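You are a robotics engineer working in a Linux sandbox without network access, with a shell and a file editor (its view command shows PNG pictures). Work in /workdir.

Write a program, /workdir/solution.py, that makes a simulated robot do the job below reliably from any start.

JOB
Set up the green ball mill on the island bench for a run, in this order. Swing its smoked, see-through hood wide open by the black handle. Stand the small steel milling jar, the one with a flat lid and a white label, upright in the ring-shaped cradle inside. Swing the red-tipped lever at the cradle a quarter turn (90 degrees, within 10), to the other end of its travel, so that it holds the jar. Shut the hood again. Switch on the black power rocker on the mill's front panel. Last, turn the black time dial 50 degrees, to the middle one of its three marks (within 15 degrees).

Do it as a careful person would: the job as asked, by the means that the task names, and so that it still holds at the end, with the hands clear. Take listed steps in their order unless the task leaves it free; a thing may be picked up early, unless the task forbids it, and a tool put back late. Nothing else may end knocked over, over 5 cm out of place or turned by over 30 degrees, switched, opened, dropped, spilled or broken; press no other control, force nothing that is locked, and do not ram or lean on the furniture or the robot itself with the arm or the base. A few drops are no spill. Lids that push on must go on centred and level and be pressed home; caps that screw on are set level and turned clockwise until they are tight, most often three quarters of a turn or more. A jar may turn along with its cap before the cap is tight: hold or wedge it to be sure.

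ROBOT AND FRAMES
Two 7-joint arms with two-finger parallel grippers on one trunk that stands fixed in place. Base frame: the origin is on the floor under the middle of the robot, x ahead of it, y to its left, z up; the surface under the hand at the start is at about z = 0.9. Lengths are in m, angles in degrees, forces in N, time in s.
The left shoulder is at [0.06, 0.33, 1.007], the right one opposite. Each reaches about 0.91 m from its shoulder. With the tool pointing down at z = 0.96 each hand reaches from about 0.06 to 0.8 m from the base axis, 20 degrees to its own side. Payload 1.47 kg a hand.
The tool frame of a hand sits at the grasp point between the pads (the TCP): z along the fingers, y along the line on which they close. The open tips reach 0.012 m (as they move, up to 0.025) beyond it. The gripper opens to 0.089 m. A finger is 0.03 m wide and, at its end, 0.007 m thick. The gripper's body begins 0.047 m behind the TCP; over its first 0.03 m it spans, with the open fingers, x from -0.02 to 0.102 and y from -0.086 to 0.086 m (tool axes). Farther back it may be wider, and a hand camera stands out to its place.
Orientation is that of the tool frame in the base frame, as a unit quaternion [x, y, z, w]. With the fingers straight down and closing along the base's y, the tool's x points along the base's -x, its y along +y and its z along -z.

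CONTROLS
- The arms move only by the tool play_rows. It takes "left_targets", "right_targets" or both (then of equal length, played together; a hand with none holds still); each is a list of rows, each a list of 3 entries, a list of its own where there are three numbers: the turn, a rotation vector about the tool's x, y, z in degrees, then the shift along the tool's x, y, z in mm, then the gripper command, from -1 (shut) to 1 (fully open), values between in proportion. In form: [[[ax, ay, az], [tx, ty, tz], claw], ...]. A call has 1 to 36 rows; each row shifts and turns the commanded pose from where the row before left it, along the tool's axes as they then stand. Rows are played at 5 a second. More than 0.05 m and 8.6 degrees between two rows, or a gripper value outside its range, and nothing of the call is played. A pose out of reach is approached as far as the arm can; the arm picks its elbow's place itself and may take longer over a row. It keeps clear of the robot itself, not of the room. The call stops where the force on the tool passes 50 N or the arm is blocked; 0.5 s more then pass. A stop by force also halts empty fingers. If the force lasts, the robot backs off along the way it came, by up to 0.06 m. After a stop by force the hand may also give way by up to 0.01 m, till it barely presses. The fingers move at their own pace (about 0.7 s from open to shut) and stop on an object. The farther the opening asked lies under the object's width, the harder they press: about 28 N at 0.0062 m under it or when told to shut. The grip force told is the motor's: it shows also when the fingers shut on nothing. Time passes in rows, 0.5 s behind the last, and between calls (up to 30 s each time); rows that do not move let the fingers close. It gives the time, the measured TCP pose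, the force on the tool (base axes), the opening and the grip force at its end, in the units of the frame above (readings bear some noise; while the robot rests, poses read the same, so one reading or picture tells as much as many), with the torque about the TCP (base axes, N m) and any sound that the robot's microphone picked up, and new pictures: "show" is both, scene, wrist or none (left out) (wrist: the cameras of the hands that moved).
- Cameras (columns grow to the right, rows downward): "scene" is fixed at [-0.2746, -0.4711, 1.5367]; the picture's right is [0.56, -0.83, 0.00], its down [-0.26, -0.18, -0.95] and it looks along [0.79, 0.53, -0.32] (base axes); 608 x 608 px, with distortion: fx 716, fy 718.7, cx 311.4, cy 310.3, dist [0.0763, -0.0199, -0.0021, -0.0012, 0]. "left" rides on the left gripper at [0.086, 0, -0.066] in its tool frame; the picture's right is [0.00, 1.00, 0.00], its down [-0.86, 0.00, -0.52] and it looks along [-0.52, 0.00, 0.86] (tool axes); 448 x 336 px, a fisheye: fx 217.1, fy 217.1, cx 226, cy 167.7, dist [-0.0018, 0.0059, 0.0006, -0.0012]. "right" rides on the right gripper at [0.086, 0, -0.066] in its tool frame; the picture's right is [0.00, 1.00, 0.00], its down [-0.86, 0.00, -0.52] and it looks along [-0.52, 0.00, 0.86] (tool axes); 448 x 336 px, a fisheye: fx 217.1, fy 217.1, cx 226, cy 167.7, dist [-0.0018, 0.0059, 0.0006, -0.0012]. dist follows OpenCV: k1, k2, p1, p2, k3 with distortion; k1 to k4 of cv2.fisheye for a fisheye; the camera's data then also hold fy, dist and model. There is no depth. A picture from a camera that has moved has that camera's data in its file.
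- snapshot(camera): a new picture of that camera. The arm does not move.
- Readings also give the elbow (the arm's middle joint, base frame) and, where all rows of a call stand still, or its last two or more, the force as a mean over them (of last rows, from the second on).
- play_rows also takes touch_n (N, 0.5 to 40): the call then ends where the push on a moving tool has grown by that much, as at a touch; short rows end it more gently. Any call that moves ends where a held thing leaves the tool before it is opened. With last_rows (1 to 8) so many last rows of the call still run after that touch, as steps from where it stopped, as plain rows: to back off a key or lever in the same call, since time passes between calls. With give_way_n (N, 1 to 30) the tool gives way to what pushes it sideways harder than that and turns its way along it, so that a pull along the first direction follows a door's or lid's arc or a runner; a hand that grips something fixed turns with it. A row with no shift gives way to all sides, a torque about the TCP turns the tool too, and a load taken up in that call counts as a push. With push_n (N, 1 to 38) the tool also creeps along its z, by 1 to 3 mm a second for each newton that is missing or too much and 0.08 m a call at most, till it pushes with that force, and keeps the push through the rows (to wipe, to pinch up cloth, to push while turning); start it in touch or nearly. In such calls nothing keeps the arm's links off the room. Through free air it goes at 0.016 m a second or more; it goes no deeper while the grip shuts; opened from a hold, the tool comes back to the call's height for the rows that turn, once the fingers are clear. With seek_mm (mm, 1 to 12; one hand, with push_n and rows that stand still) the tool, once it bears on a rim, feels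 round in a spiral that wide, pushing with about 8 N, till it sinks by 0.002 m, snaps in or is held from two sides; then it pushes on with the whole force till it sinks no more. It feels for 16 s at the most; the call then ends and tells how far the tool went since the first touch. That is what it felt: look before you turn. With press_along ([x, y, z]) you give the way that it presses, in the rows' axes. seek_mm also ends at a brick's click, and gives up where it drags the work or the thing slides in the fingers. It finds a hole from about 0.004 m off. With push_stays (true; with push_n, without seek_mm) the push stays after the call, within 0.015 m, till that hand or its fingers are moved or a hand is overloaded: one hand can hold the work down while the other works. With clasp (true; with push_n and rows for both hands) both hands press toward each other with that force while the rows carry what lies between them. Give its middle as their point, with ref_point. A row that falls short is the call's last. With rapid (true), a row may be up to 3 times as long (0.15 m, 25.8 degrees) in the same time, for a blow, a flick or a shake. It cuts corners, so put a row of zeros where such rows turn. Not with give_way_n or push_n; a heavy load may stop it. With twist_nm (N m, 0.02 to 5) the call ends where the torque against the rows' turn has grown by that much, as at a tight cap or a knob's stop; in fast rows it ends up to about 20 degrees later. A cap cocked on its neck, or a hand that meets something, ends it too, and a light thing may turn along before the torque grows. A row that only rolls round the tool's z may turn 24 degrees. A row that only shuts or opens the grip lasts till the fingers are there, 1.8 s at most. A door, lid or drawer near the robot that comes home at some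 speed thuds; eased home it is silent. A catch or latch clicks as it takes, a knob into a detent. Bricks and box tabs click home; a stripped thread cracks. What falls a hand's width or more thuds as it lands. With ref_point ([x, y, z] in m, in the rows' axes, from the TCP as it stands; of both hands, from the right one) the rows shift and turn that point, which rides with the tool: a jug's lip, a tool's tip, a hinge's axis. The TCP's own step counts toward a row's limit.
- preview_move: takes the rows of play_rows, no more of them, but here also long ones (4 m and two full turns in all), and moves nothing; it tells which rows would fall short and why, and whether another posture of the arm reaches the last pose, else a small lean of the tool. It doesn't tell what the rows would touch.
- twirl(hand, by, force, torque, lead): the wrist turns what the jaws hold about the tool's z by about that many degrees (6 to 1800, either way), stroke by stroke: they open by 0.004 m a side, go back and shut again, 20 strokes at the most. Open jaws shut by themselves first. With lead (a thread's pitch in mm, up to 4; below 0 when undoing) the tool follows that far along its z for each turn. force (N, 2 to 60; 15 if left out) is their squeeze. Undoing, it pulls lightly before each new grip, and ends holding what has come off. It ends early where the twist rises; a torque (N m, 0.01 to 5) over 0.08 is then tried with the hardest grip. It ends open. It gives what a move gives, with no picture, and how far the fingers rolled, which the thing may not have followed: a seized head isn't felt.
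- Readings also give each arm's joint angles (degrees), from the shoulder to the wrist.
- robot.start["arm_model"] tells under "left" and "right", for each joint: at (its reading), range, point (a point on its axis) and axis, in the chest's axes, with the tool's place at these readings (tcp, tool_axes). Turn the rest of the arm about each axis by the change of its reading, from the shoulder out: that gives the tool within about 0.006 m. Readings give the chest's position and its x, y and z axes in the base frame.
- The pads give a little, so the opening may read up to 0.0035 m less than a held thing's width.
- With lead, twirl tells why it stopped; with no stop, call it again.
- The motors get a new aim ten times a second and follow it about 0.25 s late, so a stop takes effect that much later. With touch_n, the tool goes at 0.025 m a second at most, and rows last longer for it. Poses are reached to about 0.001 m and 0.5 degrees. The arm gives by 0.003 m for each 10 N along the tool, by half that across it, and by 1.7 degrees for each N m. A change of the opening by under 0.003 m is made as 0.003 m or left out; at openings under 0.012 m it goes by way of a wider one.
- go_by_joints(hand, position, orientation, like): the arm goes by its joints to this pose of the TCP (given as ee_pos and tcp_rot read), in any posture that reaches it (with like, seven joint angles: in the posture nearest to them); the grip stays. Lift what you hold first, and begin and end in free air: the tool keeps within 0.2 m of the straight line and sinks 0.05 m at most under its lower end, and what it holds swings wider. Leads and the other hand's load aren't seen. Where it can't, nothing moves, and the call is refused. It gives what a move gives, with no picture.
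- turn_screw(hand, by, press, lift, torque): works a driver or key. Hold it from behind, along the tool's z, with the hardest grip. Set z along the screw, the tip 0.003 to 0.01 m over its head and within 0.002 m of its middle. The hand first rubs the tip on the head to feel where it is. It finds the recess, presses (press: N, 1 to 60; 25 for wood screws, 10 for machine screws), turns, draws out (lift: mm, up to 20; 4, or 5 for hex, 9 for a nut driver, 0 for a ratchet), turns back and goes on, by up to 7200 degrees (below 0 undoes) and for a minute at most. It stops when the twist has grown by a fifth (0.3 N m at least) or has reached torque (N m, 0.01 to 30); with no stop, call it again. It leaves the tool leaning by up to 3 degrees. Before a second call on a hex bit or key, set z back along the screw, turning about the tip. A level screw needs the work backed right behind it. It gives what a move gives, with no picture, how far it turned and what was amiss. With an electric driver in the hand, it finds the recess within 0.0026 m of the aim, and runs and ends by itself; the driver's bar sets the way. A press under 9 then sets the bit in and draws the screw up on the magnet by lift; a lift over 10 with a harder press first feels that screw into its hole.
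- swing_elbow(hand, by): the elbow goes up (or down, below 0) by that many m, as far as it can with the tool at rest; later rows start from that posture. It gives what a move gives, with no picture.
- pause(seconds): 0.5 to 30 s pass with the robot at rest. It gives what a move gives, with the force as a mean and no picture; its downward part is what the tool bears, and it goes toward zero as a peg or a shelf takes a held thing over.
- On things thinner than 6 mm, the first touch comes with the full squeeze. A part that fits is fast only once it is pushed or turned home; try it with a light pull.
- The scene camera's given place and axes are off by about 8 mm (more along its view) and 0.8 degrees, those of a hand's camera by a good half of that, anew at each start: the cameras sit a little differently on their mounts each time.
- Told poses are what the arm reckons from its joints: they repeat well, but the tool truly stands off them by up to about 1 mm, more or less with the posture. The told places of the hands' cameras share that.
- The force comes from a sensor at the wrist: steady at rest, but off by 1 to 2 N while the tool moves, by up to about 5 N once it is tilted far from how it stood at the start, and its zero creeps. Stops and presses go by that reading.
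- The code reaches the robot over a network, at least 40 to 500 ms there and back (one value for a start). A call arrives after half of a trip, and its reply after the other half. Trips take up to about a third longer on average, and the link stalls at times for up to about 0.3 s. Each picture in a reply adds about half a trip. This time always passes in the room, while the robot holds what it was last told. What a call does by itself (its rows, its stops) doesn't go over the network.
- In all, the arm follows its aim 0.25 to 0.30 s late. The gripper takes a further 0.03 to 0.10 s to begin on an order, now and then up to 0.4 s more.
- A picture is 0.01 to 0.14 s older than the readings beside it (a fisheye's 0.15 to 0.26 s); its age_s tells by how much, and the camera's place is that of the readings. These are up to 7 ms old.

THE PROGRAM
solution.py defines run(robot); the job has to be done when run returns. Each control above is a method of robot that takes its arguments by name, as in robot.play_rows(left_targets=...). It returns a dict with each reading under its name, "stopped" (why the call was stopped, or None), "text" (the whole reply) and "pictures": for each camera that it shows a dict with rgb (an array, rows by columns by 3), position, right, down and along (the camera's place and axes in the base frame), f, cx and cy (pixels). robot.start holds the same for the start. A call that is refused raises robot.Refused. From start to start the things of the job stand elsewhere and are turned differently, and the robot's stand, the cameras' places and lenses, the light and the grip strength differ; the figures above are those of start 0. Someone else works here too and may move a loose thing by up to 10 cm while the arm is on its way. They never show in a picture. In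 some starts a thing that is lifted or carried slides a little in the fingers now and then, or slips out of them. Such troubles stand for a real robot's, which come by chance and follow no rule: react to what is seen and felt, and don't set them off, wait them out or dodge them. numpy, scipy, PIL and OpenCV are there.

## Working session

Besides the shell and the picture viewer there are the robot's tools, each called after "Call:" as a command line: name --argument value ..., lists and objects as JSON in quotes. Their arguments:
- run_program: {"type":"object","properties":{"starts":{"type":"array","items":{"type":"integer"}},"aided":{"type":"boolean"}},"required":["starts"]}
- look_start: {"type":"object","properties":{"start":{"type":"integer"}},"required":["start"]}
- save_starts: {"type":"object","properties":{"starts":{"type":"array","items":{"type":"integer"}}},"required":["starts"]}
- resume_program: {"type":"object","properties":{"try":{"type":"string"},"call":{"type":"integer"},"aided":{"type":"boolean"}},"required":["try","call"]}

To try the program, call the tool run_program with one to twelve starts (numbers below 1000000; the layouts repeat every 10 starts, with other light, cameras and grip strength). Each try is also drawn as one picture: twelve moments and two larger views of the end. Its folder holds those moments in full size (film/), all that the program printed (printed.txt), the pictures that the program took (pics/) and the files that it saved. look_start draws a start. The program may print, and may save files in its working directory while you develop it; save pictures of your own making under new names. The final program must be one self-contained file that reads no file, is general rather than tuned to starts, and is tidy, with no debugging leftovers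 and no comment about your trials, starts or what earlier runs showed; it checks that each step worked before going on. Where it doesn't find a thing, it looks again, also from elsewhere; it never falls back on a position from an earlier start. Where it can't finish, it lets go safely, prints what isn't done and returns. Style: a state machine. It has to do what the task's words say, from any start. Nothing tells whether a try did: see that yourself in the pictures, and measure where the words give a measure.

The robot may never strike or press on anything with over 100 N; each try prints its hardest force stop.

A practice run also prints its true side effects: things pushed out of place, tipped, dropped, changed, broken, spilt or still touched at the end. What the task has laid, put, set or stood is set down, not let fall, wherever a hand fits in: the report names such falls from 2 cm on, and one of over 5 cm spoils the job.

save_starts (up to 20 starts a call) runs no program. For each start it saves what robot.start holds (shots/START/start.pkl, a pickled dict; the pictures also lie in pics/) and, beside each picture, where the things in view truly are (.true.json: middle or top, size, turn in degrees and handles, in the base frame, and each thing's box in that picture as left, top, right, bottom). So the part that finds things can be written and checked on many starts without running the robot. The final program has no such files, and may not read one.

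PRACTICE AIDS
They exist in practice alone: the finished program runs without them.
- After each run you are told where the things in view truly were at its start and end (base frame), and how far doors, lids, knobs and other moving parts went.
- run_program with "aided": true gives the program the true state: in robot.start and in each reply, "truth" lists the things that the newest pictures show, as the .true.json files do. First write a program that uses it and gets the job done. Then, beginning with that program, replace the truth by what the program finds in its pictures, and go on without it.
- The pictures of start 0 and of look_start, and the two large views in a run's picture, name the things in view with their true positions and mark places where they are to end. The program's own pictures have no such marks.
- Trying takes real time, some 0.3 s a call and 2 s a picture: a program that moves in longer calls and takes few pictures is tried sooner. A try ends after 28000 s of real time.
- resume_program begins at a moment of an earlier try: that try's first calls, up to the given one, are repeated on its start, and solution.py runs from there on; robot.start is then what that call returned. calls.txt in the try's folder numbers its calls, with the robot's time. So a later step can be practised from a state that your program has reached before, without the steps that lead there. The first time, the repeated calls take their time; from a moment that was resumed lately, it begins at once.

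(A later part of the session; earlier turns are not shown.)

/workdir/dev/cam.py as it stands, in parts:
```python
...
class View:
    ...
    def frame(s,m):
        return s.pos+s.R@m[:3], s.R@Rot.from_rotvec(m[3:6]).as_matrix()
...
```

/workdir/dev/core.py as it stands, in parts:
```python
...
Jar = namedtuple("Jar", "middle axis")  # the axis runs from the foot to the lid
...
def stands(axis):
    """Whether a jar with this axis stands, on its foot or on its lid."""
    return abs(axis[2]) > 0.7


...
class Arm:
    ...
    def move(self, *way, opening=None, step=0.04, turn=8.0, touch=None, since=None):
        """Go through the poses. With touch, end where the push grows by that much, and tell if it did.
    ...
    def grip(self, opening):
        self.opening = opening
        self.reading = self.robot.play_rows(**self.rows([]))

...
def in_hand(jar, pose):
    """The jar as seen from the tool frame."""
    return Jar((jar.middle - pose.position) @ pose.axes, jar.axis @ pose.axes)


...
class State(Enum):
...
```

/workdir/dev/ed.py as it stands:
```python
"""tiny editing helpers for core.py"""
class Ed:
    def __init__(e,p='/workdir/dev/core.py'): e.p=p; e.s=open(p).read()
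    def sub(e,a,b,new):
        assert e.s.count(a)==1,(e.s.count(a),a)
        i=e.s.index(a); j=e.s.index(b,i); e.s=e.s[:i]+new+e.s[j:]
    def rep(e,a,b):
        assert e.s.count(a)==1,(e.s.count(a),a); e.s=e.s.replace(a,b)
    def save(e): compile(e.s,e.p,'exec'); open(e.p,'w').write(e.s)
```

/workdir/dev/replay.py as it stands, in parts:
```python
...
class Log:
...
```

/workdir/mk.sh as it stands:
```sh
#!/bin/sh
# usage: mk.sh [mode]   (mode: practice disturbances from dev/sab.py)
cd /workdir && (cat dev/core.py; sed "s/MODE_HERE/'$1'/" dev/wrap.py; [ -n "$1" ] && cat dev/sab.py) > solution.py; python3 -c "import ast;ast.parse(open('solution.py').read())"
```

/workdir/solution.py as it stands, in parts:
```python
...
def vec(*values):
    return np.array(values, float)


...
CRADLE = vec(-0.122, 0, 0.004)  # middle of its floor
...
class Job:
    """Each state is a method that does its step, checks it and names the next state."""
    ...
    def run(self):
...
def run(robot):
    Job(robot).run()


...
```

Call:
run_program --starts '[80,81,83,86,88]' --aided true

```text
start 80: the program ran to its end; ended at 125 s after 70 calls; force stops 0; side effects: none; picture: runs/019_start80/film.png
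truly, at the start (base frame, m): mill hood middle [0.612, -0.09, 1.103], turned to -0.0 degrees (shut 0.0, open 80.0); milling jar middle [0.424, 0.217, 0.929], turned -30.0 degrees; ball mill power switch middle [0.456, 0.01, 0.987], turned to -7.0 degrees (shut -7.0, open 7.0); ball mill time dial middle [0.45, -0.2, 0.984], turned to -0.0 degrees (shut 0.0, open 100.0); pellet press pump handle middle [0.519, 0.27, 1.182], turned to -0.0 degrees (shut 0.0, open 30.0); ball mill start button middle [0.458, -0.262, 0.986], slid to -0.0 (shut 0.0, open 0.003); pellet press release valve middle [0.456, 0.35, 0.957], turned to 90.0 degrees (shut 0.0, open 90.0); powder vial middle [0.393, -0.33, 0.93], turned -90.0 degrees; stirring rod middle [0.34, 0.35, 0.903], turned -88.0 degrees; pellet press ram middle [0.6, 0.41, 1.016], slid to -0.0 (shut 0.0, open 0.012); micro spatula middle [0.36, -0.174, 0.901], turned -84.0 degrees; pellet die middle [0.37, 0.6, 0.935], turned -90.0 degrees; lab balance tare button middle [0.476, -0.63, 0.961], slid to -0.0 (shut 0.0, open 0.002); balance pan middle [0.596, -0.57, 0.993], turned -90.0 degrees
truly, at the end (base frame, m): mill hood middle [0.765, -0.09, 1.159], turned to 80.0 degrees (shut 0.0, open 80.0); milling jar middle [0.6, -0.09, 1.073], turned -1.0 degrees; mill jar clamp middle [0.576, -0.14, 1.111], turned to 0.0 degrees (shut 0.0, open 90.0); ball mill power switch middle [0.456, 0.01, 0.987], turned to -7.0 degrees (shut -7.0, open 7.0); ball mill time dial middle [0.45, -0.2, 0.984], turned to -0.0 degrees (shut 0.0, open 100.0); mill arm middle [0.608, -0.098, 1.052], slid to 0.0 (shut -0.008, open 0.008); ball mill start button middle [0.458, -0.262, 0.986], slid to -0.0 (shut 0.0, open 0.003); micro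 spatula middle [0.36, -0.174, 0.901], turned -84.0 degrees; pellet press pump handle middle [0.519, 0.27, 1.182], turned to -0.0 degrees (shut 0.0, open 30.0); powder vial middle [0.393, -0.33, 0.93], turned -90.0 degrees; pellet press release valve middle [0.456, 0.35, 0.957], turned to 90.0 degrees (shut 0.0, open 90.0); pellet die middle [0.37, 0.6, 0.935], turned -90.0 degrees
truly, parts that move: mill hood turns from 0 (shut) to 80 (open) degrees: -0 at the start, -0 to 80 on the way, 80 at the end; ball mill power switch turns from -7 (shut) to 7 (open) degrees: -7 at the start, -7 to -7 on the way, -7 at the end; ball mill time dial turns from 0 (shut) to 100 (open) degrees: -0 at the start, -0 to -0 on the way, -0 at the end; pellet press pump handle turns from 0 (shut) to 30 (open) degrees: -0 at the start, -0 to -0 on the way, -0 at the end; ball mill start button slides from 0 (shut) to 3 (open) mm: -0 at the start, -0 to -0 on the way, -0 at the end; pellet press release valve turns from 0 (shut) to 90 (open) degrees: 90 at the start, 90 to 90 on the way, 90 at the end; pellet press ram slides from 0 (shut) to 12 (open) mm: -0 at the start, -0 to -0 on the way, -0 at the end; lab balance tare button slides from 0 (shut) to 2 (open) mm: -0 at the start, -0 to -0 on the way, -0 at the end
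SAB drop at [-0.285  0.241  0.074]
Could not stand the jar in the cradle: SAB let go
SAB seated
The mill is set up for a run.
calls 70 cpu 12.3

start 81: the program ran to its end; ended at 114 s after 70 calls; force stops 0; side effects: none; picture: runs/019_start81/film.png
truly, at the start (base frame, m): mill hood middle [0.612, -0.14, 1.103], turned to -0.0 degrees (shut 0.0, open 80.0); milling jar middle [0.413, 0.159, 0.929], turned 89.0 degrees; ball mill power switch middle [0.456, -0.04, 0.987], turned to -7.0 degrees (shut -7.0, open 7.0); ball mill time dial middle [0.45, -0.25, 0.984], turned to -0.0 degrees (shut 0.0, open 100.0); pellet press pump handle middle [0.519, 0.22, 1.182], turned to -0.0 degrees (shut 0.0, open 30.0); pellet press release valve middle [0.456, 0.3, 0.957], turned to 90.0 degrees (shut 0.0, open 90.0); stirring rod middle [0.34, 0.3, 0.903], turned -88.0 degrees; pellet press ram middle [0.6, 0.36, 1.016], slid to -0.0 (shut 0.0, open 0.012); pellet die middle [0.37, 0.55, 0.935], turned -90.0 degrees; polished weld mount middle [0.36, 0.64, 0.909], turned -90.0 degrees
truly, at the end (base frame, m): mill hood middle [0.765, -0.14, 1.159], turned to 80.0 degrees (shut 0.0, open 80.0); milling jar middle [0.601, -0.14, 1.073], turned -164.0 degrees; mill jar clamp middle [0.576, -0.19, 1.111], turned to 0.0 degrees (shut 0.0, open 90.0); ball mill power switch middle [0.456, -0.04, 0.987], turned to -7.0 degrees (shut -7.0, open 7.0); ball mill time dial middle [0.45, -0.25, 0.984], turned to -0.0 degrees (shut 0.0, open 100.0); mill arm middle [0.608, -0.148, 1.052], slid to 0.0001 (shut -0.008, open 0.008); ball mill start button middle [0.458, -0.312, 0.986], slid to -0.0 (shut 0.0, open 0.003); micro spatula middle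 [0.36, -0.224, 0.901], turned -84.0 degrees; pellet press pump handle middle [0.519, 0.22, 1.182], turned to -0.0 degrees (shut 0.0, open 30.0); pellet die middle [0.37, 0.55, 0.935], turned -90.0 degrees
truly, parts that move: mill hood turns from 0 (shut) to 80 (open) degrees: -0 at the start, -0 to 80 on the way, 80 at the end; ball mill power switch turns from -7 (shut) to 7 (open) degrees: -7 at the start, -7 to -7 on the way, -7 at the end; ball mill time dial turns from 0 (shut) to 100 (open) degrees: -0 at the start, -0 to -0 on the way, -0 at the end; pellet press pump handle turns from 0 (shut) to 30 (open) degrees: -0 at the start, -0 to -0 on the way, -0 at the end; pellet press release valve turns from 0 (shut) to 90 (open) degrees: 90 at the start, 90 to 90 on the way, 90 at the end; pellet press ram slides from 0 (shut) to 12 (open) mm: -0 at the start, -0 to -0 on the way, -0 at the end; ball mill start button slides from 0 (shut) to 3 (open) mm: -0 at the start, -0 to -0 on the way, -0 at the end; mill jar clamp turns from 0 (shut) to 90 (open) degrees: 0 at the start, 0 to 0 on the way, 0 at the end
SAB drop at [-0.27   0.227  0.073]
Could not stand the jar in the cradle: SAB let go
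SAB seated
The mill is set up for a run.
calls 70 cpu 12.5

start 83: the program ran to its end; ended at 142 s after 83 calls; force stops 0; side effects: none; picture: runs/019_start83/film.png
truly, at the start (base frame, m): mill hood middle [0.562, -0.04, 1.103], turned to -0.0 degrees (shut 0.0, open 80.0); milling jar middle [0.328, 0.162, 0.929], turned -78.0 degrees; ball mill power switch middle [0.406, 0.06, 0.987], turned to -7.0 degrees (shut -7.0, open 7.0); ball mill time dial middle [0.4, -0.15, 0.984], turned to -0.0 degrees (shut 0.0, open 100.0); pellet press pump handle middle [0.469, 0.32, 1.182], turned to -0.0 degrees (shut 0.0, open 30.0); pellet press ram middle [0.55, 0.46, 1.016], slid to -0.0 (shut 0.0, open 0.012); ball mill start button middle [0.408, -0.212, 0.986], slid to -0.0 (shut 0.0, open 0.003); pellet press release valve middle [0.406, 0.4, 0.957], turned to 90.0 degrees (shut 0.0, open 90.0); powder vial middle [0.31, -0.448, 0.93], turned -90.0 degrees; stirring rod middle [0.29, 0.4, 0.903], turned -88.0 degrees; balance pan middle [0.546, -0.52, 0.993], turned -90.0 degrees; lab balance tare button middle [0.426, -0.58, 0.961], slid to -0.0 (shut 0.0, open 0.002); lab balance side door middle [0.545, -0.621, 1.092], slid to 0.0 (shut 0.0, open 0.108); micro spatula middle [0.31, -0.124, 0.901], turned -84.0 degrees
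truly, at the end (base frame, m): mill hood middle [0.715, -0.04, 1.159], turned to 80.0 degrees (shut 0.0, open 80.0); milling jar middle [0.549, -0.04, 1.073], turned 18.0 degrees; mill jar clamp middle [0.526, -0.09, 1.111], turned to 0.0 degrees (shut 0.0, open 90.0); ball mill power switch middle [0.406, 0.06, 0.987], turned to -7.0 degrees (shut -7.0, open 7.0); ball mill time dial middle [0.4, -0.15, 0.984], turned to -0.0 degrees (shut 0.0, open 100.0); mill arm middle [0.558, -0.048, 1.052], slid to -0.0 (shut -0.008, open 0.008); ball mill start button middle [0.408, -0.212, 0.986], slid to -0.0 (shut 0.0, open 0.003); pellet press pump handle middle [0.469, 0.32, 1.182], turned to -0.0 degrees (shut 0.0, open 30.0); micro spatula middle [0.31, -0.124, 0.901], turned -84.0 degrees; pellet press release valve middle [0.406, 0.4, 0.957], turned to 90.0 degrees (shut 0.0, open 90.0); stirring rod middle [0.29, 0.4, 0.903], turned -88.0 degrees; pellet press ram middle [0.55, 0.46, 1.016], slid to -0.0 (shut 0.0, open 0.012)
truly, parts that move: mill hood turns from 0 (shut) to 80 (open) degrees: -0 at the start, -0 to 80 on the way, 80 at the end; ball mill power switch turns from -7 (shut) to 7 (open) degrees: -7 at the start, -7 to -7 on the way, -7 at the end; ball mill time dial turns from 0 (shut) to 100 (open) degrees: -0 at the start, -0 to -0 on the way, -0 at the end; pellet press pump handle turns from 0 (shut) to 30 (open) degrees: -0 at the start, -0 to -0 on the way, -0 at the end; pellet press ram slides from 0 (shut) to 12 (open) mm: -0 at the start, -0 to -0 on the way, -0 at the end; ball mill start button slides from 0 (shut) to 3 (open) mm: -0 at the start, -0 to -0 on the way, -0 at the end; pellet press release valve turns from 0 (shut) to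 90 (open) degrees: 90 at the start, 90 to 90 on the way, 90 at the end; lab balance tare button slides from 0 (shut) to 2 (open) mm: -0 at the start, -0 to -0 on the way, -0 at the end
SAB drop at [-0.284  0.242  0.073]
Could not stand the jar in the cradle: SAB let go
SAB seated
The mill is set up for a run.
calls 83 cpu 18.8

start 86: the program ran to its end; ended at 243 s after 163 calls; force stops 0; side effects: none; picture: runs/019_start86/film.png
truly, at the start (base frame, m): mill hood middle [0.662, -0.09, 1.103], turned to -0.0 degrees (shut 0.0, open 80.0); milling jar middle [0.446, 0.237, 0.929], turned -58.0 degrees; ball mill power switch middle [0.506, 0.01, 0.987], turned to -7.0 degrees (shut -7.0, open 7.0); ball mill time dial middle [0.5, -0.2, 0.984], turned to -0.0 degrees (shut 0.0, open 100.0); pellet press pump handle middle [0.569, 0.27, 1.182], turned to -0.0 degrees (shut 0.0, open 30.0); pellet press release valve middle [0.506, 0.35, 0.957], turned to 90.0 degrees (shut 0.0, open 90.0); powder vial middle [0.365, -0.33, 0.93], turned -90.0 degrees; ball mill start button middle [0.508, -0.262, 0.986], slid to -0.0 (shut 0.0, open 0.003); pellet press ram middle [0.65, 0.41, 1.016], slid to -0.0 (shut 0.0, open 0.012); stirring rod middle [0.39, 0.35, 0.903], turned -88.0 degrees; micro spatula middle [0.41, -0.174, 0.901], turned -84.0 degrees; pellet die middle [0.42, 0.6, 0.935], turned -90.0 degrees; lab balance tare button middle [0.526, -0.63, 0.961], slid to -0.0 (shut 0.0, open 0.002)
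truly, at the end (base frame, m): mill hood middle [0.815, -0.09, 1.159], turned to 80.0 degrees (shut 0.0, open 80.0); milling jar middle [0.649, -0.091, 1.073], turned -92.0 degrees; mill jar clamp middle [0.626, -0.14, 1.111], turned to 0.0 degrees (shut 0.0, open 90.0); ball mill power switch middle [0.506, 0.01, 0.987], turned to -7.0 degrees (shut -7.0, open 7.0); ball mill time dial middle [0.5, -0.2, 0.984], turned to -0.0 degrees (shut 0.0, open 100.0); mill arm middle [0.658, -0.098, 1.052], slid to 0.0 (shut -0.008, open 0.008); ball mill start button middle [0.508, -0.262, 0.986], slid to -0.0 (shut 0.0, open 0.003); micro spatula middle [0.41, -0.174, 0.901], turned -84.0 degrees; pellet press pump handle middle [0.569, 0.27, 1.182], turned to -0.0 degrees (shut 0.0, open 30.0); powder vial middle [0.365, -0.33, 0.93], turned -90.0 degrees
truly, parts that move: mill hood turns from 0 (shut) to 80 (open) degrees: -0 at the start, -0 to 80 on the way, 80 at the end; ball mill power switch turns from -7 (shut) to 7 (open) degrees: -7 at the start, -7 to -7 on the way, -7 at the end; ball mill time dial turns from 0 (shut) to 100 (open) degrees: -0 at the start, -0 to -0 on the way, -0 at the end; pellet press pump handle turns from 0 (shut) to 30 (open) degrees: -0 at the start, -0 to -0 on the way, -0 at the end; pellet press release valve turns from 0 (shut) to 90 (open) degrees: 90 at the start, 90 to 90 on the way, 90 at the end; ball mill start button slides from 0 (shut) to 3 (open) mm: -0 at the start, -0 to -0 on the way, -0 at the end; pellet press ram slides from 0 (shut) to 12 (open) mm: -0 at the start, -0 to -0 on the way, -0 at the end; lab balance tare button slides from 0 (shut) to 2 (open) mm: -0 at the start, -0 to -0 on the way, -0 at the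 end
SAB drop at [-0.225  0.183  0.074]
Could not stand the jar in the cradle: SAB let go
SAB seated
The mill is set up for a run.
calls 163 cpu 31.0

start 88: the program ran to its end; ended at 124 s after 70 calls; force stops 0; side effects: none; picture: runs/019_start88/film.png
truly, at the start (base frame, m): mill hood middle [0.662, -0.09, 1.103], turned to -0.0 degrees (shut 0.0, open 80.0); milling jar middle [0.455, -0.117, 0.929], turned -95.0 degrees; ball mill power switch middle [0.506, 0.01, 0.987], turned to -7.0 degrees (shut -7.0, open 7.0); ball mill time dial middle [0.5, -0.2, 0.984], turned to -0.0 degrees (shut 0.0, open 100.0); pellet press pump handle middle [0.569, 0.27, 1.182], turned to -0.0 degrees (shut 0.0, open 30.0); pellet press release valve middle [0.506, 0.35, 0.957], turned to 90.0 degrees (shut 0.0, open 90.0); stirring rod middle [0.39, 0.35, 0.903], turned -88.0 degrees; pellet press ram middle [0.65, 0.41, 1.016], slid to -0.0 (shut 0.0, open 0.012); pellet die middle [0.42, 0.6, 0.935], turned -90.0 degrees
truly, at the end (base frame, m): mill hood middle [0.815, -0.09, 1.159], turned to 80.0 degrees (shut 0.0, open 80.0); milling jar middle [0.65, -0.091, 1.073], turned -15.0 degrees; mill cradle top [0.65, -0.09, 1.044], turned -90.0 degrees; mill jar clamp middle [0.626, -0.14, 1.111], turned to 0.0 degrees (shut 0.0, open 90.0); ball mill power switch middle [0.506, 0.01, 0.987], turned to -7.0 degrees (shut -7.0, open 7.0); ball mill time dial middle [0.5, -0.2, 0.984], turned to -0.0 degrees (shut 0.0, open 100.0); mill arm middle [0.658, -0.098, 1.052], slid to 0.0001 (shut -0.008, open 0.008); ball mill start button middle [0.508, -0.262, 0.986], slid to -0.0 (shut 0.0, open 0.003); micro spatula middle [0.41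, -0.174, 0.901], turned -84.0 degrees; pellet press pump handle middle [0.569, 0.27, 1.182], turned to -0.0 degrees (shut 0.0, open 30.0)
truly, parts that move: mill hood turns from 0 (shut) to 80 (open) degrees: -0 at the start, -0 to 80 on the way, 80 at the end; ball mill power switch turns from -7 (shut) to 7 (open) degrees: -7 at the start, -7 to -7 on the way, -7 at the end; ball mill time dial turns from 0 (shut) to 100 (open) degrees: -0 at the start, -0 to -0 on the way, -0 at the end; pellet press pump handle turns from 0 (shut) to 30 (open) degrees: -0 at the start, -0 to -0 on the way, -0 at the end; pellet press release valve turns from 0 (shut) to 90 (open) degrees: 90 at the start, 90 to 90 on the way, 90 at the end; pellet press ram slides from 0 (shut) to 12 (open) mm: -0 at the start, -0 to -0 on the way, -0 at the end; ball mill start button slides from 0 (shut) to 3 (open) mm: -0 at the start, -0 to -0 on the way, -0 at the end; mill jar clamp turns from 0 (shut) to 90 (open) degrees: 0 at the start, 0 to 0 on the way, 0 at the end
SAB drop at [-0.285  0.242  0.073]
Could not stand the jar in the cradle: SAB let go
SAB seated
The mill is set up for a run.
calls 70 cpu 12.3
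```

```bash
cd /workdir; for s in 80 81 83 88; do echo "== $s"; sed -n '/SAB drop/,$p' runs/019_start$s/dev.txt | grep "take_jar\|spot_jar\|fit_jar\|Could\|joints\|put_on" | cut -c1-130; done; echo == 86; sed -n '/SAB drop/,$p' runs/019_start86/dev.txt | grep -v "empty_cradle\|preview" | cut -c1-190 | sed 's/ F\[[^]]*\]//; s/ g[0-9.]* / /; s/{[^}]*}//'
```

```text
== 80
Could not stand the jar in the cradle: SAB let go
   spot_jar  -> Jar([-0.2905  0.2802 -0.111 ],[0. 0. 1.])
   spot_jar  -> Jar([-0.2904  0.2833 -0.111 ],[0. 0. 1.])
  do take_jar ((60, 15, 0.078))
   fit_jar (Jar([-0.2905  0.2834 -0.111 ],[0. 0. 1.]), (1.000)) shift [-0.0002  0.0002  0.    ]
   fit_jar (Jar([-0.2897  0.2833 -0.111 ],[0. 0. 1.]), (0.950)) shift [ 0.0008 -0.0002 -0.    ]
   fit_jar (Jar([-0.1254  0.0013  0.033 ],[0. 0. 1.]), (0.734)) shift [-0.0024  0.0011  0.    ]
== 81
Could not stand the jar in the cradle: SAB let go
   spot_jar  -> Jar([-0.3042  0.2572 -0.111 ],[0. 0. 1.])
   spot_jar  -> Jar([-0.304   0.2584 -0.111 ],[0. 0. 1.])
  do take_jar ((60, -20, 0.078))
   fit_jar (Jar([-0.3028  0.2591 -0.111 ],[0. 0. 1.]), (1.000)) shift [0.0012 0.0007 0.    ]
   fit_jar (Jar([-0.3024  0.2586 -0.111 ],[0. 0. 1.]), (0.962)) shift [ 0.0004 -0.0005  0.    ]
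   fit_jar (Jar([-0.1241 -0.0003  0.033 ],[0. 0. 1.]), (0.749)) shift [-0.0015  0.0001 -0.    ]
== 83
Could not stand the jar in the cradle: SAB let go
   spot_jar  -> Jar([-0.3     0.2726 -0.111 ],[0. 0. 1.])
   spot_jar  -> Jar([-0.3003  0.2752 -0.111 ],[0. 0. 1.])
  do take_jar ((60, 15, 0.078))
   fit_jar (Jar([-0.2994  0.2758 -0.111 ],[0. 0. 1.]), (0.993)) shift [0.0009 0.0006 0.    ]
   fit_jar (Jar([-0.2987  0.2758 -0.111 ],[0. 0. 1.]), (0.897)) shift [ 0.0008 -0.     -0.    ]
   fit_jar (Jar([-0.1246  0.0019  0.033 ],[0. 0. 1.]), (0.804)) shift [-0.0014  0.0017 -0.    ]
== 88
Could not stand the jar in the cradle: SAB let go
   spot_jar  -> Jar([-0.2945  0.2833 -0.111 ],[0. 0. 1.])
   spot_jar  -> Jar([-0.2944  0.2861 -0.111 ],[0. 0. 1.])
  do take_jar ((60, 15, 0.078))
   fit_jar (Jar([-0.294   0.2867 -0.111 ],[0. 0. 1.]), (0.998)) shift [0.0004 0.0005 0.    ]
   fit_jar (Jar([-0.2938  0.2869 -0.111 ],[0. 0. 1.]), (0.910)) shift [ 0.0002  0.0002 -0.    ]
   fit_jar (Jar([-0.1263  0.001   0.033 ],[0. 0. 1.]), (0.802)) shift [-0.0033  0.0005  0.    ]
== 86
SAB drop at [-0.225  0.183  0.074]
   #45 r n21 t81.1 p[0.5768, 0.0633, 1.1151] w0.0556 q[-23, 31, 79, 88, -40, 57, 18] 
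   #46 r n1 t82.4 p[0.5766, 0.0634, 1.1151] w0.0 q[-23, 31, 79, 88, -40, 57, 18] 
Could not stand the jar in the cradle: SAB let go
   #47 r n5 t84.1 p[0.5578, 0.0471, 1.158] w0.0 q[-30, 28, 86, 88, -37, 61, 16] 
STATE CHECK_CRADLE 
   #49 r n5 t85.9 p[0.5879, -0.0916, 1.175] w0.0889 q[-81, 28, 118, 113, -52, 40, 39] 
   #50 snap  ([0.39, 0.12, 0.929], 180, -144.0)
STATE FIND_JAR 
   #52 r n5 t88.0 p[0.4529, -0.0912, 1.1405] w0.0889 q[-95, 40, 145, 131, -56, 57, 57] 
   #53 snap  ([0.39, 0.12, 0.929], 180, -144.0)
   spot_jar  -> Jar([-0.3855  0.2098 -0.119 ],[-0.22  0.98  0.  ])
   #55 r n7 t92.5 p[0.3079, 0.0736, 1.0425] w0.0889 q[-84, 26, 153, 141, -69, 41, 84] 
   #56 snap  ([0.39, 0.12, 0.929], 180, -144.0)
   spot_jar  -> Jar([-0.3826  0.2096 -0.111 ],[ 0.  0. -1.])
STATE TURN_JAR 
  do take_jar ((35, 40, 0.078))
   #73 r n3 t100.0 p[0.3498, 0.084, 1.0078] w0.0775 q[-88, 18, 143, 141, -99, 20, 100] 
   #74 snap  ([0.39, 0.12, 0.929], 180, -144.0)
   fit_jar (Jar([-0.3828  0.21   -0.111 ],[ 0.  0. -1.]), (0.923)) shift [-0.0002  0.0004  0.    ]
   #75 r n10 t103.8 p[0.3811, 0.1109, 0.9585] w0.0775 q[-84, 1, 135, 132, -119, 11, 125] 
   #76 snap  ([0.39, 0.12, 0.929], 180, -144.0)
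   fit_jar (Jar([-0.3828  0.2103 -0.111 ],[ 0.  0. -1.]), (0.895)) shift [0.     0.0003 0.    ]
   #77 r n1 t106.1 p[0.3808, 0.111, 0.9586] w0.04 q[-84, 1, 135, 132, -119, 11, 125] 
   #78 r n20 t110.8 p[0.6051, 0.0318, 1.1088] w0.04 q[-114, -6, 148, 111, 50, 14, -54] 
  do put_on_deck (55, -40, -180)
   #79 r n36 t118.7 p[0.5904, 0.0569, 1.0917] w0.0395 q[-114, -41, 144, 52, -11, 86, -101] 
   #80 r n14 t121.9 p[0.5901, 0.057, 1.0642] w0.0395 q[-111, -40, 142, 60, -12, 80, -99] row 13 (right hand): TOUCH
   #81 r n1 t123.0 p[0.5901, 0.0569, 1.0644] w0.0556 q[-111, -40, 142, 60, -12, 80, -99] 
   #82 r n5 t124.7 p[0.5677, 0.0758, 1.1054] w0.0551 q[-111, -43, 142, 48, -10, 90, -101] 
STATE UNWIND_ARM 
   #85 r n7 t127.2 p[0.4629, -0.0913, 1.2107] w0.0551 q[-85, 6, 137, 89, -39, 96, -92] 
   #86 joints t130.7 q[-8, -37, 33, 124, 11, 44, 12] 
STATE CHECK_CRADLE 
   #88 r n5 t132.5 p[0.5878, -0.0919, 1.1753] w0.0889 q[-10, -13, 33, 117, 7, 27, 0] 
   #89 snap  ([0.605, 0.031, 1.051], 87, -138.0)
STATE FIND_JAR 
   #91 r n5 t134.7 p[0.4519, -0.0918, 1.1403] w0.0889 q[-2, -38, 30, 136, 15, 36, 6] 
   #92 snap  ([0.605, 0.031, 1.051], 87, -138.0)
   spot_jar  -> Jar([-0.169  0.122  0.011],[ 0.79 -0.61  0.  ])
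   #94 r n4 t138.7 p[0.5272, -0.0143, 1.1715] w0.0889 q[-1, -17, 32, 120, 13, 26, -5] 
   #95 snap  ([0.605, 0.031, 1.051], 87, -138.0)
   spot_jar  -> Jar([-0.168   0.1223  0.011 ],[ 0.74 -0.68  0.  ])
STATE TURN_JAR 
  do take_jar ((60, 47.531, 0.089))
   #98 r n5 t143.9 p[0.5824, 0.0077, 1.1304] w0.0889 q[1, 8, 32, 93, 4, 52, -18] 
   #99 snap  ([0.605, 0.031, 1.051], 87, -138.0)
   fit_jar (Jar([-0.168   0.1214  0.011 ],[ 0.74 -0.68  0.  ]), (0.798)) shift [ 0.     -0.0009 -0.    ]
   #100 r n10 t147.8 p[0.6007, 0.0248, 1.0664] w0.0889 q[3, 14, 31, 98, 1, 42, -16] 
   #101 snap  ([0.605, 0.031, 1.051], 87, -138.0)
   fit_jar (Jar([-0.1671  0.1193  0.011 ],[ 0.7  -0.71  0.  ]), (0.786)) shift [ 0.0008 -0.0021 -0.    ]
   #102 r n1 t149.9 p[0.6005, 0.0249, 1.0664] w0.0588 q[3, 14, 31, 98, 1, 42, -16] 
   #103 r n4 t151.4 p[0.6085, 0.0352, 1.0954] w0.0585 q[6, 16, 30, 90, -3, 47, -10] 
  do put_on_deck (60, -40, 0)
   #104 r n12 t154.4 p[0.6081, 0.0423, 1.0948] w0.0585 q[41, 41, 9, 44, -36, 93, 85] 
   #105 r n14 t157.7 p[0.6078, 0.0418, 1.0671] w0.0585 q[40, 37, 9, 54, -36, 88, 88] row 13 (right hand): TOUCH
   #106 r n1 t158.8 p[0.6082, 0.0416, 1.0671] w0.0749 q[40, 37, 9, 54, -36, 88, 88] 
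   #107 r n5 t160.5 p[0.5888, 0.0574, 1.1105] w0.0749 q[44, 42, 8, 39, -36, 97, 84] 
STATE UNWIND_ARM 
   #110 r n7 t163.0 p[0.4621, -0.0901, 1.2106] w0.0749 q[36, -3, 10, 87, -29, 94, 83] 
   #111 joints t165.3 q[-8, -37, 33, 124, 11, 44, 12] 
STATE CHECK_CRADLE 
   #113 r n5 t167.1 p[0.5876, -0.0905, 1.1752] w0.0889 q[-10, -13, 32, 117, 8, 26, -1] 
   #114 snap  ([0.614, 0.038, 1.051], 87, 136.0)
STATE FIND_JAR 
   #116 r n5 t169.3 p[0.4521, -0.0913, 1.1407] w0.0889 q[-4, -38, 32, 135, 16, 37, 6] 
   #117 snap  ([0.614, 0.038, 1.051], 87, 136.0)
   spot_jar  -> None
   #119 r n5 t173.6 p[0.5129, 0.0395, 1.1705] w0.0889 q[-21, -16, 58, 111, -2, 34, 22] 
   #120 snap  ([0.614, 0.038, 1.051], 87, 136.0)
   spot_jar  -> Jar([-0.1596  0.1275  0.011 ],[-0.63 -0.78  0.  ])
   #122 r n3 t178.0 p[0.5348, -0.0078, 1.1726] w0.0889 q[-7, -16, 38, 118, 14, 27, -6] 
   #123 snap  ([0.614, 0.038, 1.051], 87, 136.0)
   spot_jar  -> Jar([-0.1591  0.1267  0.011 ],[-0.64 -0.77  0.  ])
STATE TURN_JAR 
  do take_jar ((45, 50.272, 0.078))
   #126 r n4 t183.0 p[0.5768, -0.0088, 1.1191] w0.078 q[2, -2, 27, 112, 33, 31, -44] 
   #127 snap  ([0.614, 0.038, 1.051], 87, 136.0)
   fit_jar (Jar([-0.1596  0.1264  0.011 ],[-0.65 -0.76  0.  ]), (0.823)) shift [-0.0005 -0.0003 -0.    ]
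   #128 r n10 t186.8 p[0.5992, 0.0182, 1.0646] w0.078 q[4, 7, 28, 112, 30, 21, -43] 
   #129 snap  ([0.614, 0.038, 1.051], 87, 136.0)
   fit_jar (Jar([-0.159   0.1279  0.011 ],[-0.64 -0.77  0.  ]), (0.739)) shift [ 0.0006  0.0015 -0.    ]
   #130 r n1 t188.8 p[0.5991, 0.0182, 1.0646] w0.0432 q[4, 7, 28, 112, 30, 21, -43] 
   #131 r n4 t190.3 p[0.5956, 0.0225, 1.0937] w0.0432 q[7, 5, 26, 111, 19, 22, -28] 
  do put_on_deck (45, 20, -180)
   #132 r n29 t196.8 p[0.6005, 0.0341, 1.1035] w0.0432 q[7, 7, 30, 106, -32, 28, -141] 
   #133 r n11 t199.5 p[0.6001, 0.034, 1.084] w0.0432 q[7, 8, 29, 108, -36, 24, -138] row 10 (right hand): TOUCH
   #134 r n1 t200.6 p[0.6001, 0.0341, 1.0842] w0.0588 q[7, 8, 29, 108, -36, 24, -138] 
   #135 r n5 t202.3 p[0.5668, 0.0214, 1.1197] w0.0588 q[6, -1, 30, 112, -25, 27, -146] 
STATE UNWIND_ARM 
   #137 r n3 t203.7 p[0.5658, 0.0215, 1.1593] w0.0588 q[7, -2, 30, 107, -20, 32, -150] 
   #139 r n6 t205.8 p[0.4627, -0.0908, 1.2106] w0.0588 q[19, -32, 12, 126, -3, 40, -168] 
   #140 joints t210.2 q[-8, -37, 33, 124, 11, 44, 12] 
STATE CHECK_CRADLE 
   #142 r n5 t212.0 p[0.5882, -0.0919, 1.1752] w0.0889 q[-9, -13, 32, 117, 8, 26, -1] 
   #143 snap  ([0.613, 0.04, 1.059], 0, -126.0)
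STATE FIND_JAR 
   #145 r n5 t214.0 p[0.4527, -0.0913, 1.14] w0.0889 q[-4, -38, 32, 135, 15, 37, 6] 
   #146 snap  ([0.613, 0.04, 1.059], 0, -126.0)
   spot_jar  -> Jar([-0.1609  0.1285  0.019 ],[0. 0. 1.])
   #148 r n5 t218.2 p[0.5346, -0.0069, 1.1807] w0.0889 q[-3, -15, 35, 117, 12, 28, -3] 
   #149 snap  ([0.613, 0.04, 1.059], 0, -126.0)
   spot_jar  -> Jar([-0.1607  0.1288  0.019 ],[0. 0. 1.])
STATE PICK_JAR 
  do take_jar ((60, 40, 0.078))
   #151 r n4 t222.8 p[0.5865, 0.0173, 1.1553] w0.0775 q[-2, 10, 38, 88, -4, 54, -5] 
   #152 snap  ([0.613, 0.04, 1.059], 0, -126.0)
   fit_jar (Jar([-0.1614  0.128   0.019 ],[0. 0. 1.]), (0.626)) shift [-0.0008 -0.0007 -0.    ]
   #153 r n10 t226.6 p[0.6056, 0.0319, 1.0934] w0.0775 q[1, 15, 37, 92, -8, 46, -2] 
   #154 snap  ([0.613, 0.04, 1.059], 0, -126.0)
   fit_jar (Jar([-0.1593  0.1299  0.019 ],[0. 0. 1.]), (0.802)) shift [ 0.0021  0.0019 -0.    ]
   #155 r n1 t228.7 p[0.6061, 0.0321, 1.0935] w0.0432 q[1, 15, 37, 92, -8, 46, -2] 
STATE SEAT_JAR 
   #156 r n4 t230.2 p[0.6054, 0.0315, 1.1145] w0.0432 q[-1, 16, 38, 88, -6, 50, -9] 
   #157 r n10 t232.9 p[0.6465, -0.1003, 1.1554] w0.0432 q[-20, 26, 47, 69, 5, 75, -55] 
   #158 r n20 t237.5 p[0.6467, -0.1009, 1.1072] w0.0432 q[-23, 23, 47, 80, 9, 66, -59] row 20 (right hand): TOUCH
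   #159 r n1 t238.5 p[0.6467, -0.1009, 1.1073] w0.0549 q[-23, 23, 47, 80, 8, 66, -59] 
   #160 r n5 t240.2 p[0.6444, -0.1081, 1.1651] w0.0549 q[-21, 25, 46, 68, 7, 76, -56] 
STATE CHECK_CRADLE 
   #162 r n9 t242.9 p[0.5879, -0.091, 1.1751] w0.0889 q[-34, -20, 53, 116, 26, 29, -13] 
   #163 snap  ([0.649, -0.091, 1.073], 0, -92.0)
   fit_jar (Jar([-0.1268 -0.0019  0.033 ],[0. 0. 1.]), (0.693)) shift [-0.0037 -0.0016 -0.    ]
SAB seated
The mill is set up for a run.
```

```bash
cd /workdir && grep -h " r n1 " runs/*/dev.txt | grep -o "w0.0[3-5][0-9]* g[12][0-9]\.[0-9]" | awk '{print $1}' | sort | uniq -c; grep -h " r n1 " runs/*/dev.txt | grep -o "w0.04[0-9]* g[1-4][0-9]\.[0-9]" | awk '{print substr($2,1,3)}' | sort | uniq -c | tr '\n' ' '; grep -h "fit_jar (Jar(\[-0.12" runs/01[789]*/dev.txt | cut -c1-120
```

```text
      1 w0.04
     15 w0.0432
      4 w0.0433
      8 w0.0435
      7 w0.0436
     11 w0.0437
      8 w0.0439
      8 w0.044
      7 w0.0441
      1 w0.0588
      1 g20       3 g21       2 g22       4 g24       9 g25       4 g26      32 g27      14 g28    fit_jar (Jar([-0.1237 -0.001   0.033 ],[0. 0. 1.]), (0.724)) shift [-0.001  -0.0002 -0.    ]
   fit_jar (Jar([-0.124  -0.0001  0.033 ],[0. 0. 1.]), (0.712)) shift [-0.0011 -0.0002 -0.    ]
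   fit_jar (Jar([-0.1236 -0.0001  0.033 ],[0. 0. 1.]), (0.678)) shift [-0.0008  0.0004 -0.    ]
   fit_jar (Jar([-0.1244  0.0013  0.033 ],[0. 0. 1.]), (0.546)) shift [-0.0016  0.001  -0.    ]
   fit_jar (Jar([-0.1279  0.0015  0.033 ],[0. 0. 1.]), (0.874)) shift [-0.0047  0.0007 -0.    ]
   fit_jar (Jar([-0.1259 -0.0011  0.033 ],[0. 0. 1.]), (0.828)) shift [-0.003  -0.0013  0.    ]
   fit_jar (Jar([-0.1264  0.0007  0.033 ],[0. 0. 1.]), (0.804)) shift [-0.0034  0.0006  0.    ]
   fit_jar (Jar([-0.126  -0.0014  0.033 ],[0. 0. 1.]), (0.684)) shift [-0.0031 -0.0011 -0.    ]
   fit_jar (Jar([-0.1235 -0.0002  0.033 ],[0. 0. 1.]), (0.741)) shift [-0.0002  0.     -0.    ]
   fit_jar (Jar([-0.1254  0.0013  0.033 ],[0. 0. 1.]), (0.734)) shift [-0.0024  0.0011  0.    ]
   fit_jar (Jar([-0.1241 -0.0003  0.033 ],[0. 0. 1.]), (0.749)) shift [-0.0015  0.0001 -0.    ]
   fit_jar (Jar([-0.1246  0.0019  0.033 ],[0. 0. 1.]), (0.804)) shift [-0.0014  0.0017 -0.    ]
   fit_jar (Jar([-0.1268 -0.0019  0.033 ],[0. 0. 1.]), (0.693)) shift [-0.0037 -0.0016 -0.    ]
   fit_jar (Jar([-0.1263  0.001   0.033 ],[0. 0. 1.]), (0.802)) shift [-0.0033  0.0005  0.    ]
```

```bash
cd /workdir && python3 - <<'E'
import sys; sys.path.insert(0,'dev')
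from ed import Ed
e=Ed()
e.rep('''JAR_SEAM = 0.0095  # along the axis, from the middle
''','''LID_WIDTH = 0.0415  # the jaws read more than this across the lid, and less across the body
JAR_SEAM = 0.0095  # along the axis, from the middle
''')
e.rep('''        middle, axis = in_hand(self.jar, arm.pose)
''','''        if stands(self.jar.axis) and (arm.width > LID_WIDTH) != (self.jar.axis[2] > 0):
            self.felt = Jar(self.jar.middle, -self.jar.axis)
            arm.grip(grip.opening)
            arm.move(way[0])
            return False
        self.felt = None
        middle, axis = in_hand(self.jar, arm.pose)
''')
e.rep('''        """Close the fingers on the jar; false, with the hand drawn back, if it is no longer there."""''',
'''        """Close the fingers on the jar; false, with the hand drawn back, if it is not as it was seen."""''')
e.rep('''                if self.jar is not None:
                    return State.PICK_JAR if self.jar.axis[2] > 0.7 else State.TURN_JAR
''','''                if self.jar is None:
                    continue
                if self.felt and stands(self.jar.axis) and np.linalg.norm(self.jar.middle - self.felt.middle) < 0.01:
                    self.jar = Jar(self.jar.middle, self.felt.axis)
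                return State.PICK_JAR if self.jar.axis[2] > 0.7 else State.TURN_JAR
''')
e.rep('''        self.posture = self.bench =''','''        self.felt = None  # the standing jar as the jaws found it, where that differs from its look
        self.posture = self.bench =''')
e.save()
E
grep -n "left the tool\|^STATE\|snap" runs/012_start50/dev.txt | sed 's/{[^}]*}//' | cut -c1-110 | sed -n '8,30p'; grep -n "play_rows" runs/012_start50/calls.txt | sed -n '18,30p'
```

```text
23:STATE OPEN_HOOD 
24:   #19 snap  ([0.424, 0.217, 0.929], 0, -30.0)
33:   #28 snap  ([0.424, 0.217, 0.929], 0, -30.0)
36:STATE CHECK_CRADLE 
38:   #32 snap  ([0.424, 0.217, 0.929], 0, -30.0)
40:STATE FIND_JAR 
42:   #35 snap  ([0.424, 0.217, 0.929], 0, -30.0)
46:   #38 snap  ([0.424, 0.217, 0.929], 0, -30.0)
51:   #41 snap  ([0.512, 0.196, 0.929], 0, -29.0)
53:STATE FIND_JAR 
55:   #44 snap  ([0.512, 0.196, 0.929], 0, -29.0)
59:   #47 snap  ([0.512, 0.196, 0.929], 0, -29.0)
63:STATE PICK_JAR 
64:STATE TURN_JAR 
67:STATE CHECK_CRADLE 
69:   #51 snap  ([0.512, 0.196, 0.929], 0, -29.0)
71:STATE FIND_JAR 
73:   #54 snap  ([0.512, 0.196, 0.929], 0, -29.0)
77:   #57 snap  ([0.512, 0.196, 0.929], 0, -29.0)
80:STATE PICK_JAR 
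81:STATE TURN_JAR 
84:STATE CHECK_CRADLE 
86:   #61 snap  ([0.512, 0.196, 0.929], 0, -29.0)
31:31 63.8 s play_rows
34:34 66.6 s play_rows
37:37 72.6 s play_rows
40:40 78.0 s play_rows
43:43 80.6 s play_rows
46:46 84.8 s play_rows
48:48 90.3 s play_rows
50:50 93.2 s play_rows
53:53 96.3 s play_rows
56:56 102.2 s play_rows
58:58 107.9 s play_rows
60:60 111.0 s play_rows
63:63 114.2 s play_rows
```

```bash
cd /workdir && cat > dev/mkresume.py <<'E'
"""mkresume.py run_dir STATE : solution.py that goes on from STATE with the frame of that try"""
from replay import *
import subprocess
L=Log(sys.argv[1]); subprocess.run(['./mk.sh'])
open('solution.py','a').write(f'''
def _restore(s):
    s.right.frame,s.right.mount,s.bench=vec(*{L.frame.tolist()}),vec(*{L.mount.tolist()}),vec(*{L.bench.tolist()})
    s.cradle=CRADLE+vec(-0.0005,0,0); s.posture=[-8,-37,33,124,11,44,12]
    return State.{sys.argv[2]}
Job.raise_hands=_restore
''')
E
python3 dev/mkresume.py runs/012_start50 CHECK_CRADLE; tail -7 solution.py
```

```text
        print('calls',p.n,'cpu',round(_tm.process_time()-t0,1))

def _restore(s):
    s.right.frame,s.right.mount,s.bench=vec(*[0.7235266915355018, -0.09035462934005778, 1.0399252773695824, 0.045948038694874904]),vec(*[-0.0015276417286282692, -1.273248045574865e-05, -0.0008129657891476463, -0.0020102871349379145, -0.0010942210672526263, 0.0015926069221840066]),vec(*[4.942910194396973, 4.871481895446777, 4.712142467498779])
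    s.cradle=CRADLE+vec(-0.0005,0,0); s.posture=[-8,-37,33,124,11,44,12]
    return State.CHECK_CRADLE
Job.raise_hands=_restore
```

Call:
resume_program --try "runs/012_start50" --call 43 --aided true

```text
start 50: the program ran to its end; ended at 553 s after 280 calls; force stops 0; side effects: none; picture: runs/020_start50/film.png
truly, at the start (base frame, m): mill hood middle [0.612, -0.09, 1.103], turned to -0.0 degrees (shut 0.0, open 80.0); milling jar middle [0.424, 0.217, 0.929], turned -30.0 degrees; ball mill power switch middle [0.456, 0.01, 0.987], turned to -7.0 degrees (shut -7.0, open 7.0); ball mill time dial middle [0.45, -0.2, 0.984], turned to -0.0 degrees (shut 0.0, open 100.0); pellet press pump handle middle [0.519, 0.27, 1.182], turned to -0.0 degrees (shut 0.0, open 30.0); ball mill start button middle [0.458, -0.262, 0.986], slid to -0.0 (shut 0.0, open 0.003); pellet press release valve middle [0.456, 0.35, 0.957], turned to 90.0 degrees (shut 0.0, open 90.0); powder vial middle [0.393, -0.33, 0.93], turned -90.0 degrees; stirring rod middle [0.34, 0.35, 0.903], turned -88.0 degrees; pellet press ram middle [0.6, 0.41, 1.016], slid to -0.0 (shut 0.0, open 0.012); micro spatula middle [0.36, -0.174, 0.901], turned -84.0 degrees; pellet die middle [0.37, 0.6, 0.935], turned -90.0 degrees; lab balance tare button middle [0.476, -0.63, 0.961], slid to -0.0 (shut 0.0, open 0.002); balance pan middle [0.596, -0.57, 0.993], turned -90.0 degrees
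truly, at the end (base frame, m): mill hood middle [0.612, -0.09, 1.103], turned to -0.0 degrees (shut 0.0, open 80.0); ball mill power switch middle [0.456, 0.01, 0.988], turned to 7.0 degrees (shut -7.0, open 7.0); ball mill time dial middle [0.45, -0.2, 0.984], turned to 52.3 degrees (shut 0.0, open 100.0); pellet press pump handle middle [0.519, 0.27, 1.182], turned to -0.0 degrees (shut 0.0, open 30.0); powder vial middle [0.393, -0.33, 0.93], turned -90.0 degrees; lab balance tare button middle [0.476, -0.63, 0.961], slid to -0.0 (shut 0.0, open 0.002); lab balance side door middle [0.595, -0.671, 1.092], slid to 0.0 (shut 0.0, open 0.108); ball mill start button middle [0.458, -0.262, 0.986], slid to -0.0 (shut 0.0, open 0.003)
truly, parts that move: mill hood turns from 0 (shut) to 80 (open) degrees: -0 at the start, -0 to 80 on the way, -0 at the end; ball mill power switch turns from -7 (shut) to 7 (open) degrees: -7 at the start, -7 to 7 on the way, 7 at the end; ball mill time dial turns from 0 (shut) to 100 (open) degrees: -0 at the start, -0 to 52.3 on the way, 52.3 at the end; pellet press pump handle turns from 0 (shut) to 30 (open) degrees: -0 at the start, -0 to -0 on the way, -0 at the end; ball mill start button slides from 0 (shut) to 3 (open) mm: -0 at the start, -0 to -0 on the way, -0 at the end; pellet press release valve turns from 0 (shut) to 90 (open) degrees: 90 at the start, 90 to 90 on the way, 90 at the end; pellet press ram slides from 0 (shut) to 12 (open) mm: -0 at the start, -0 to -0 on the way, -0 at the end; lab balance tare button slides from 0 (shut) to 2 (open) mm: -0 at the start, -0 to -0 on the way, -0 at the end
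The mill is set up for a run.
calls 280 cpu 73.5
```

```bash
cd /workdir; grep -v "preview" runs/020_start50/dev.txt | cut -c1-170 | sed 's/ F\[[^]]*\]//; s/ g[0-9.]* / /; s/{[^}]*}//; s/ q\[[^]]*\]//' | grep -v "empty_cradle" | awk 'NR<=75'; echo ...; grep -c . runs/020_start50/dev.txt;  grep "STATE\|take_jar\|Could" runs/020_start50/dev.txt | tr '\n' ' ' | sed 's/STATE//g; s/  */ /g'
```

```text
STATE CHECK_CRADLE 
   #2 r n11 t84.1 p[0.5383, -0.0911, 1.1746] w0.0888 
   #3 snap  ([0.512, 0.196, 0.929], 0, -29.0)
STATE FIND_JAR 
   #5 r n5 t87.1 p[0.403, -0.0892, 1.1394] w0.0888 
   #6 snap  ([0.512, 0.196, 0.929], 0, -29.0)
   spot_jar  -> None
   #8 r n5 t92.1 p[0.4634, 0.0392, 1.1711] w0.0888 
   #9 snap  ([0.512, 0.196, 0.929], 0, -29.0)
   spot_jar  -> Jar([-0.2124  0.2838 -0.111 ],[0. 0. 1.])
   #11 r n6 t97.3 p[0.4337, 0.1488, 1.0495] w0.0888 
   #12 snap  ([0.512, 0.196, 0.929], 0, -29.0)
   spot_jar  -> Jar([-0.213   0.2841 -0.111 ],[0. 0. 1.])
STATE PICK_JAR 
STATE TURN_JAR 
  do take_jar ((60, 5, 0.057))
   #15 r n5 t103.6 p[0.4781, 0.1907, 1.0255] w0.0567 
   #16 snap  ([0.512, 0.196, 0.929], 0, -29.0)
   fit_jar (Jar([-0.2124  0.2838 -0.111 ],[0. 0. 1.]), (0.688)) shift [ 0.0006 -0.0003 -0.    ]
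   #17 r n10 t107.9 p[0.4961, 0.1939, 0.9734] w0.0567 row 9 (right hand): TOUCH
   #18 r n3 t109.4 p[0.4814, 0.1881, 1.0259] w0.0567 
STATE UNWIND_ARM 
   #20 r n2 t111.0 p[0.4808, 0.1886, 1.0662] w0.0567 
   #22 r n10 t114.5 p[0.415, -0.0906, 1.2098] w0.0567 
   #23 joints t118.0 
STATE CHECK_CRADLE 
   #25 r n5 t120.4 p[0.5394, -0.0908, 1.1739] w0.0888 
   #26 snap  ([0.512, 0.196, 0.929], 0, -29.0)
STATE FIND_JAR 
   #28 r n5 t123.2 p[0.4031, -0.0905, 1.1395] w0.0888 
   #29 snap  ([0.512, 0.196, 0.929], 0, -29.0)
   spot_jar  -> None
   #31 r n5 t128.4 p[0.4638, 0.0395, 1.1704] w0.0888 
   #32 snap  ([0.512, 0.196, 0.929], 0, -29.0)
   spot_jar  -> Jar([-0.2131  0.2839 -0.111 ],[0. 0. 1.])
   #34 r n6 t133.4 p[0.4319, 0.1478, 1.0486] w0.0888 
   #35 snap  ([0.512, 0.196, 0.929], 0, -29.0)
   spot_jar  -> Jar([-0.2131  0.284  -0.111 ],[0. 0. 1.])
STATE PICK_JAR 
STATE TURN_JAR 
  do take_jar ((60, 0, 0.066))
   #38 r n6 t140.3 p[0.4784, 0.1937, 1.0252] w0.066 
   #39 snap  ([0.512, 0.196, 0.929], 0, -29.0)
   fit_jar (Jar([-0.211   0.2851 -0.111 ],[0. 0. 1.]), (0.694)) shift [ 0.0021  0.001  -0.    ]
   #40 r n10 t144.9 p[0.5019, 0.1949, 0.969] w0.066 row 10 (right hand): TOUCH
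   #41 r n3 t146.3 p[0.4798, 0.1946, 1.0255] w0.066 
STATE UNWIND_ARM 
   #43 r n10 t149.9 p[0.4153, -0.0903, 1.2107] w0.066 
   #44 joints t151.4 
STATE CHECK_CRADLE 
   #46 r n5 t153.7 p[0.5388, -0.0901, 1.1745] w0.0888 
   #47 snap  ([0.512, 0.196, 0.929], 0, -29.0)
STATE FIND_JAR 
   #49 r n5 t156.7 p[0.4032, -0.0915, 1.1403] w0.0888 
   #50 snap  ([0.512, 0.196, 0.929], 0, -29.0)
   spot_jar  -> None
   #52 r n5 t161.6 p[0.4635, 0.0399, 1.1712] w0.0888 
   #53 snap  ([0.512, 0.196, 0.929], 0, -29.0)
   spot_jar  -> Jar([-0.2128  0.2836 -0.111 ],[0. 0. 1.])
   #55 r n6 t167.0 p[0.4334, 0.1486, 1.0477] w0.0888 
   #56 snap  ([0.512, 0.196, 0.929], 0, -29.0)
   spot_jar  -> Jar([-0.2127  0.2841 -0.111 ],[0. 0. 1.])
STATE PICK_JAR 
STATE TURN_JAR 
  do take_jar ((70, 5, 0.057))
   #59 r n6 t174.0 p[0.4893, 0.1914, 1.0299] w0.0567 
   #60 snap  ([0.512, 0.196, 0.929], 0, -29.0)
   fit_jar (Jar([-0.2123  0.2839 -0.111 ],[0. 0. 1.]), (0.660)) shift [ 0.0004 -0.0001 -0.    ]
   #61 r n10 t177.9 p[0.4986, 0.1933, 0.9838] w0.0567 row 8 (right hand): TOUCH
   #62 r n3 t179.4 p[0.4896, 0.1904, 1.0299] w0.0567 
STATE UNWIND_ARM 
   #64 r n10 t182.9 p[0.4134, -0.0911, 1.2103] w0.0567 
   #65 joints t187.2 
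STATE CHECK_CRADLE 
   #67 r n5 t189.5 p[0.5392, -0.091, 1.1744] w0.0888 
...
366
 CHECK_CRADLE FIND_JAR PICK_JAR TURN_JAR do take_jar ((60, 5, 0.057)) UNWIND_ARM CHECK_CRADLE FIND_JAR PICK_JAR TURN_JAR do take_jar ((60, 0, 0.066)) UNWIND_ARM CHECK_CRADLE FIND_JAR PICK_JAR TURN_JAR do take_jar ((70, 5, 0.057)) UNWIND_ARM CHECK_CRADLE FIND_JAR PICK_JAR TURN_JAR do take_jar ((60, 0, 0.057)) UNWIND_ARM CHECK_CRADLE FIND_JAR PICK_JAR TURN_JAR do take_jar ((70, 0, 0.057)) UNWIND_ARM CHECK_CRADLE FIND_JAR PICK_JAR TURN_JAR do take_jar ((45, 0, 0.057)) UNWIND_ARM CHECK_CRADLE FIND_JAR PICK_JAR TURN_JAR do take_jar ((45, 5, 0.057)) UNWIND_ARM CHECK_CRADLE FIND_JAR PICK_JAR TURN_JAR do take_jar ((45, -5, 0.057)) UNWIND_ARM CHECK_CRADLE FIND_JAR PICK_JAR TURN_JAR do take_jar ((35, 0, 0.057)) UNWIND_ARM CHECK_CRADLE FIND_JAR PICK_JAR do take_jar ((60, 40, 0.078)) SEAT_JAR CHECK_CRADLE SWING_LEVER SHUT_HOOD SWITCH_ON CHANGE_HANDS TURN_DIAL TURN_DIAL CLEAR_HANDS 
```

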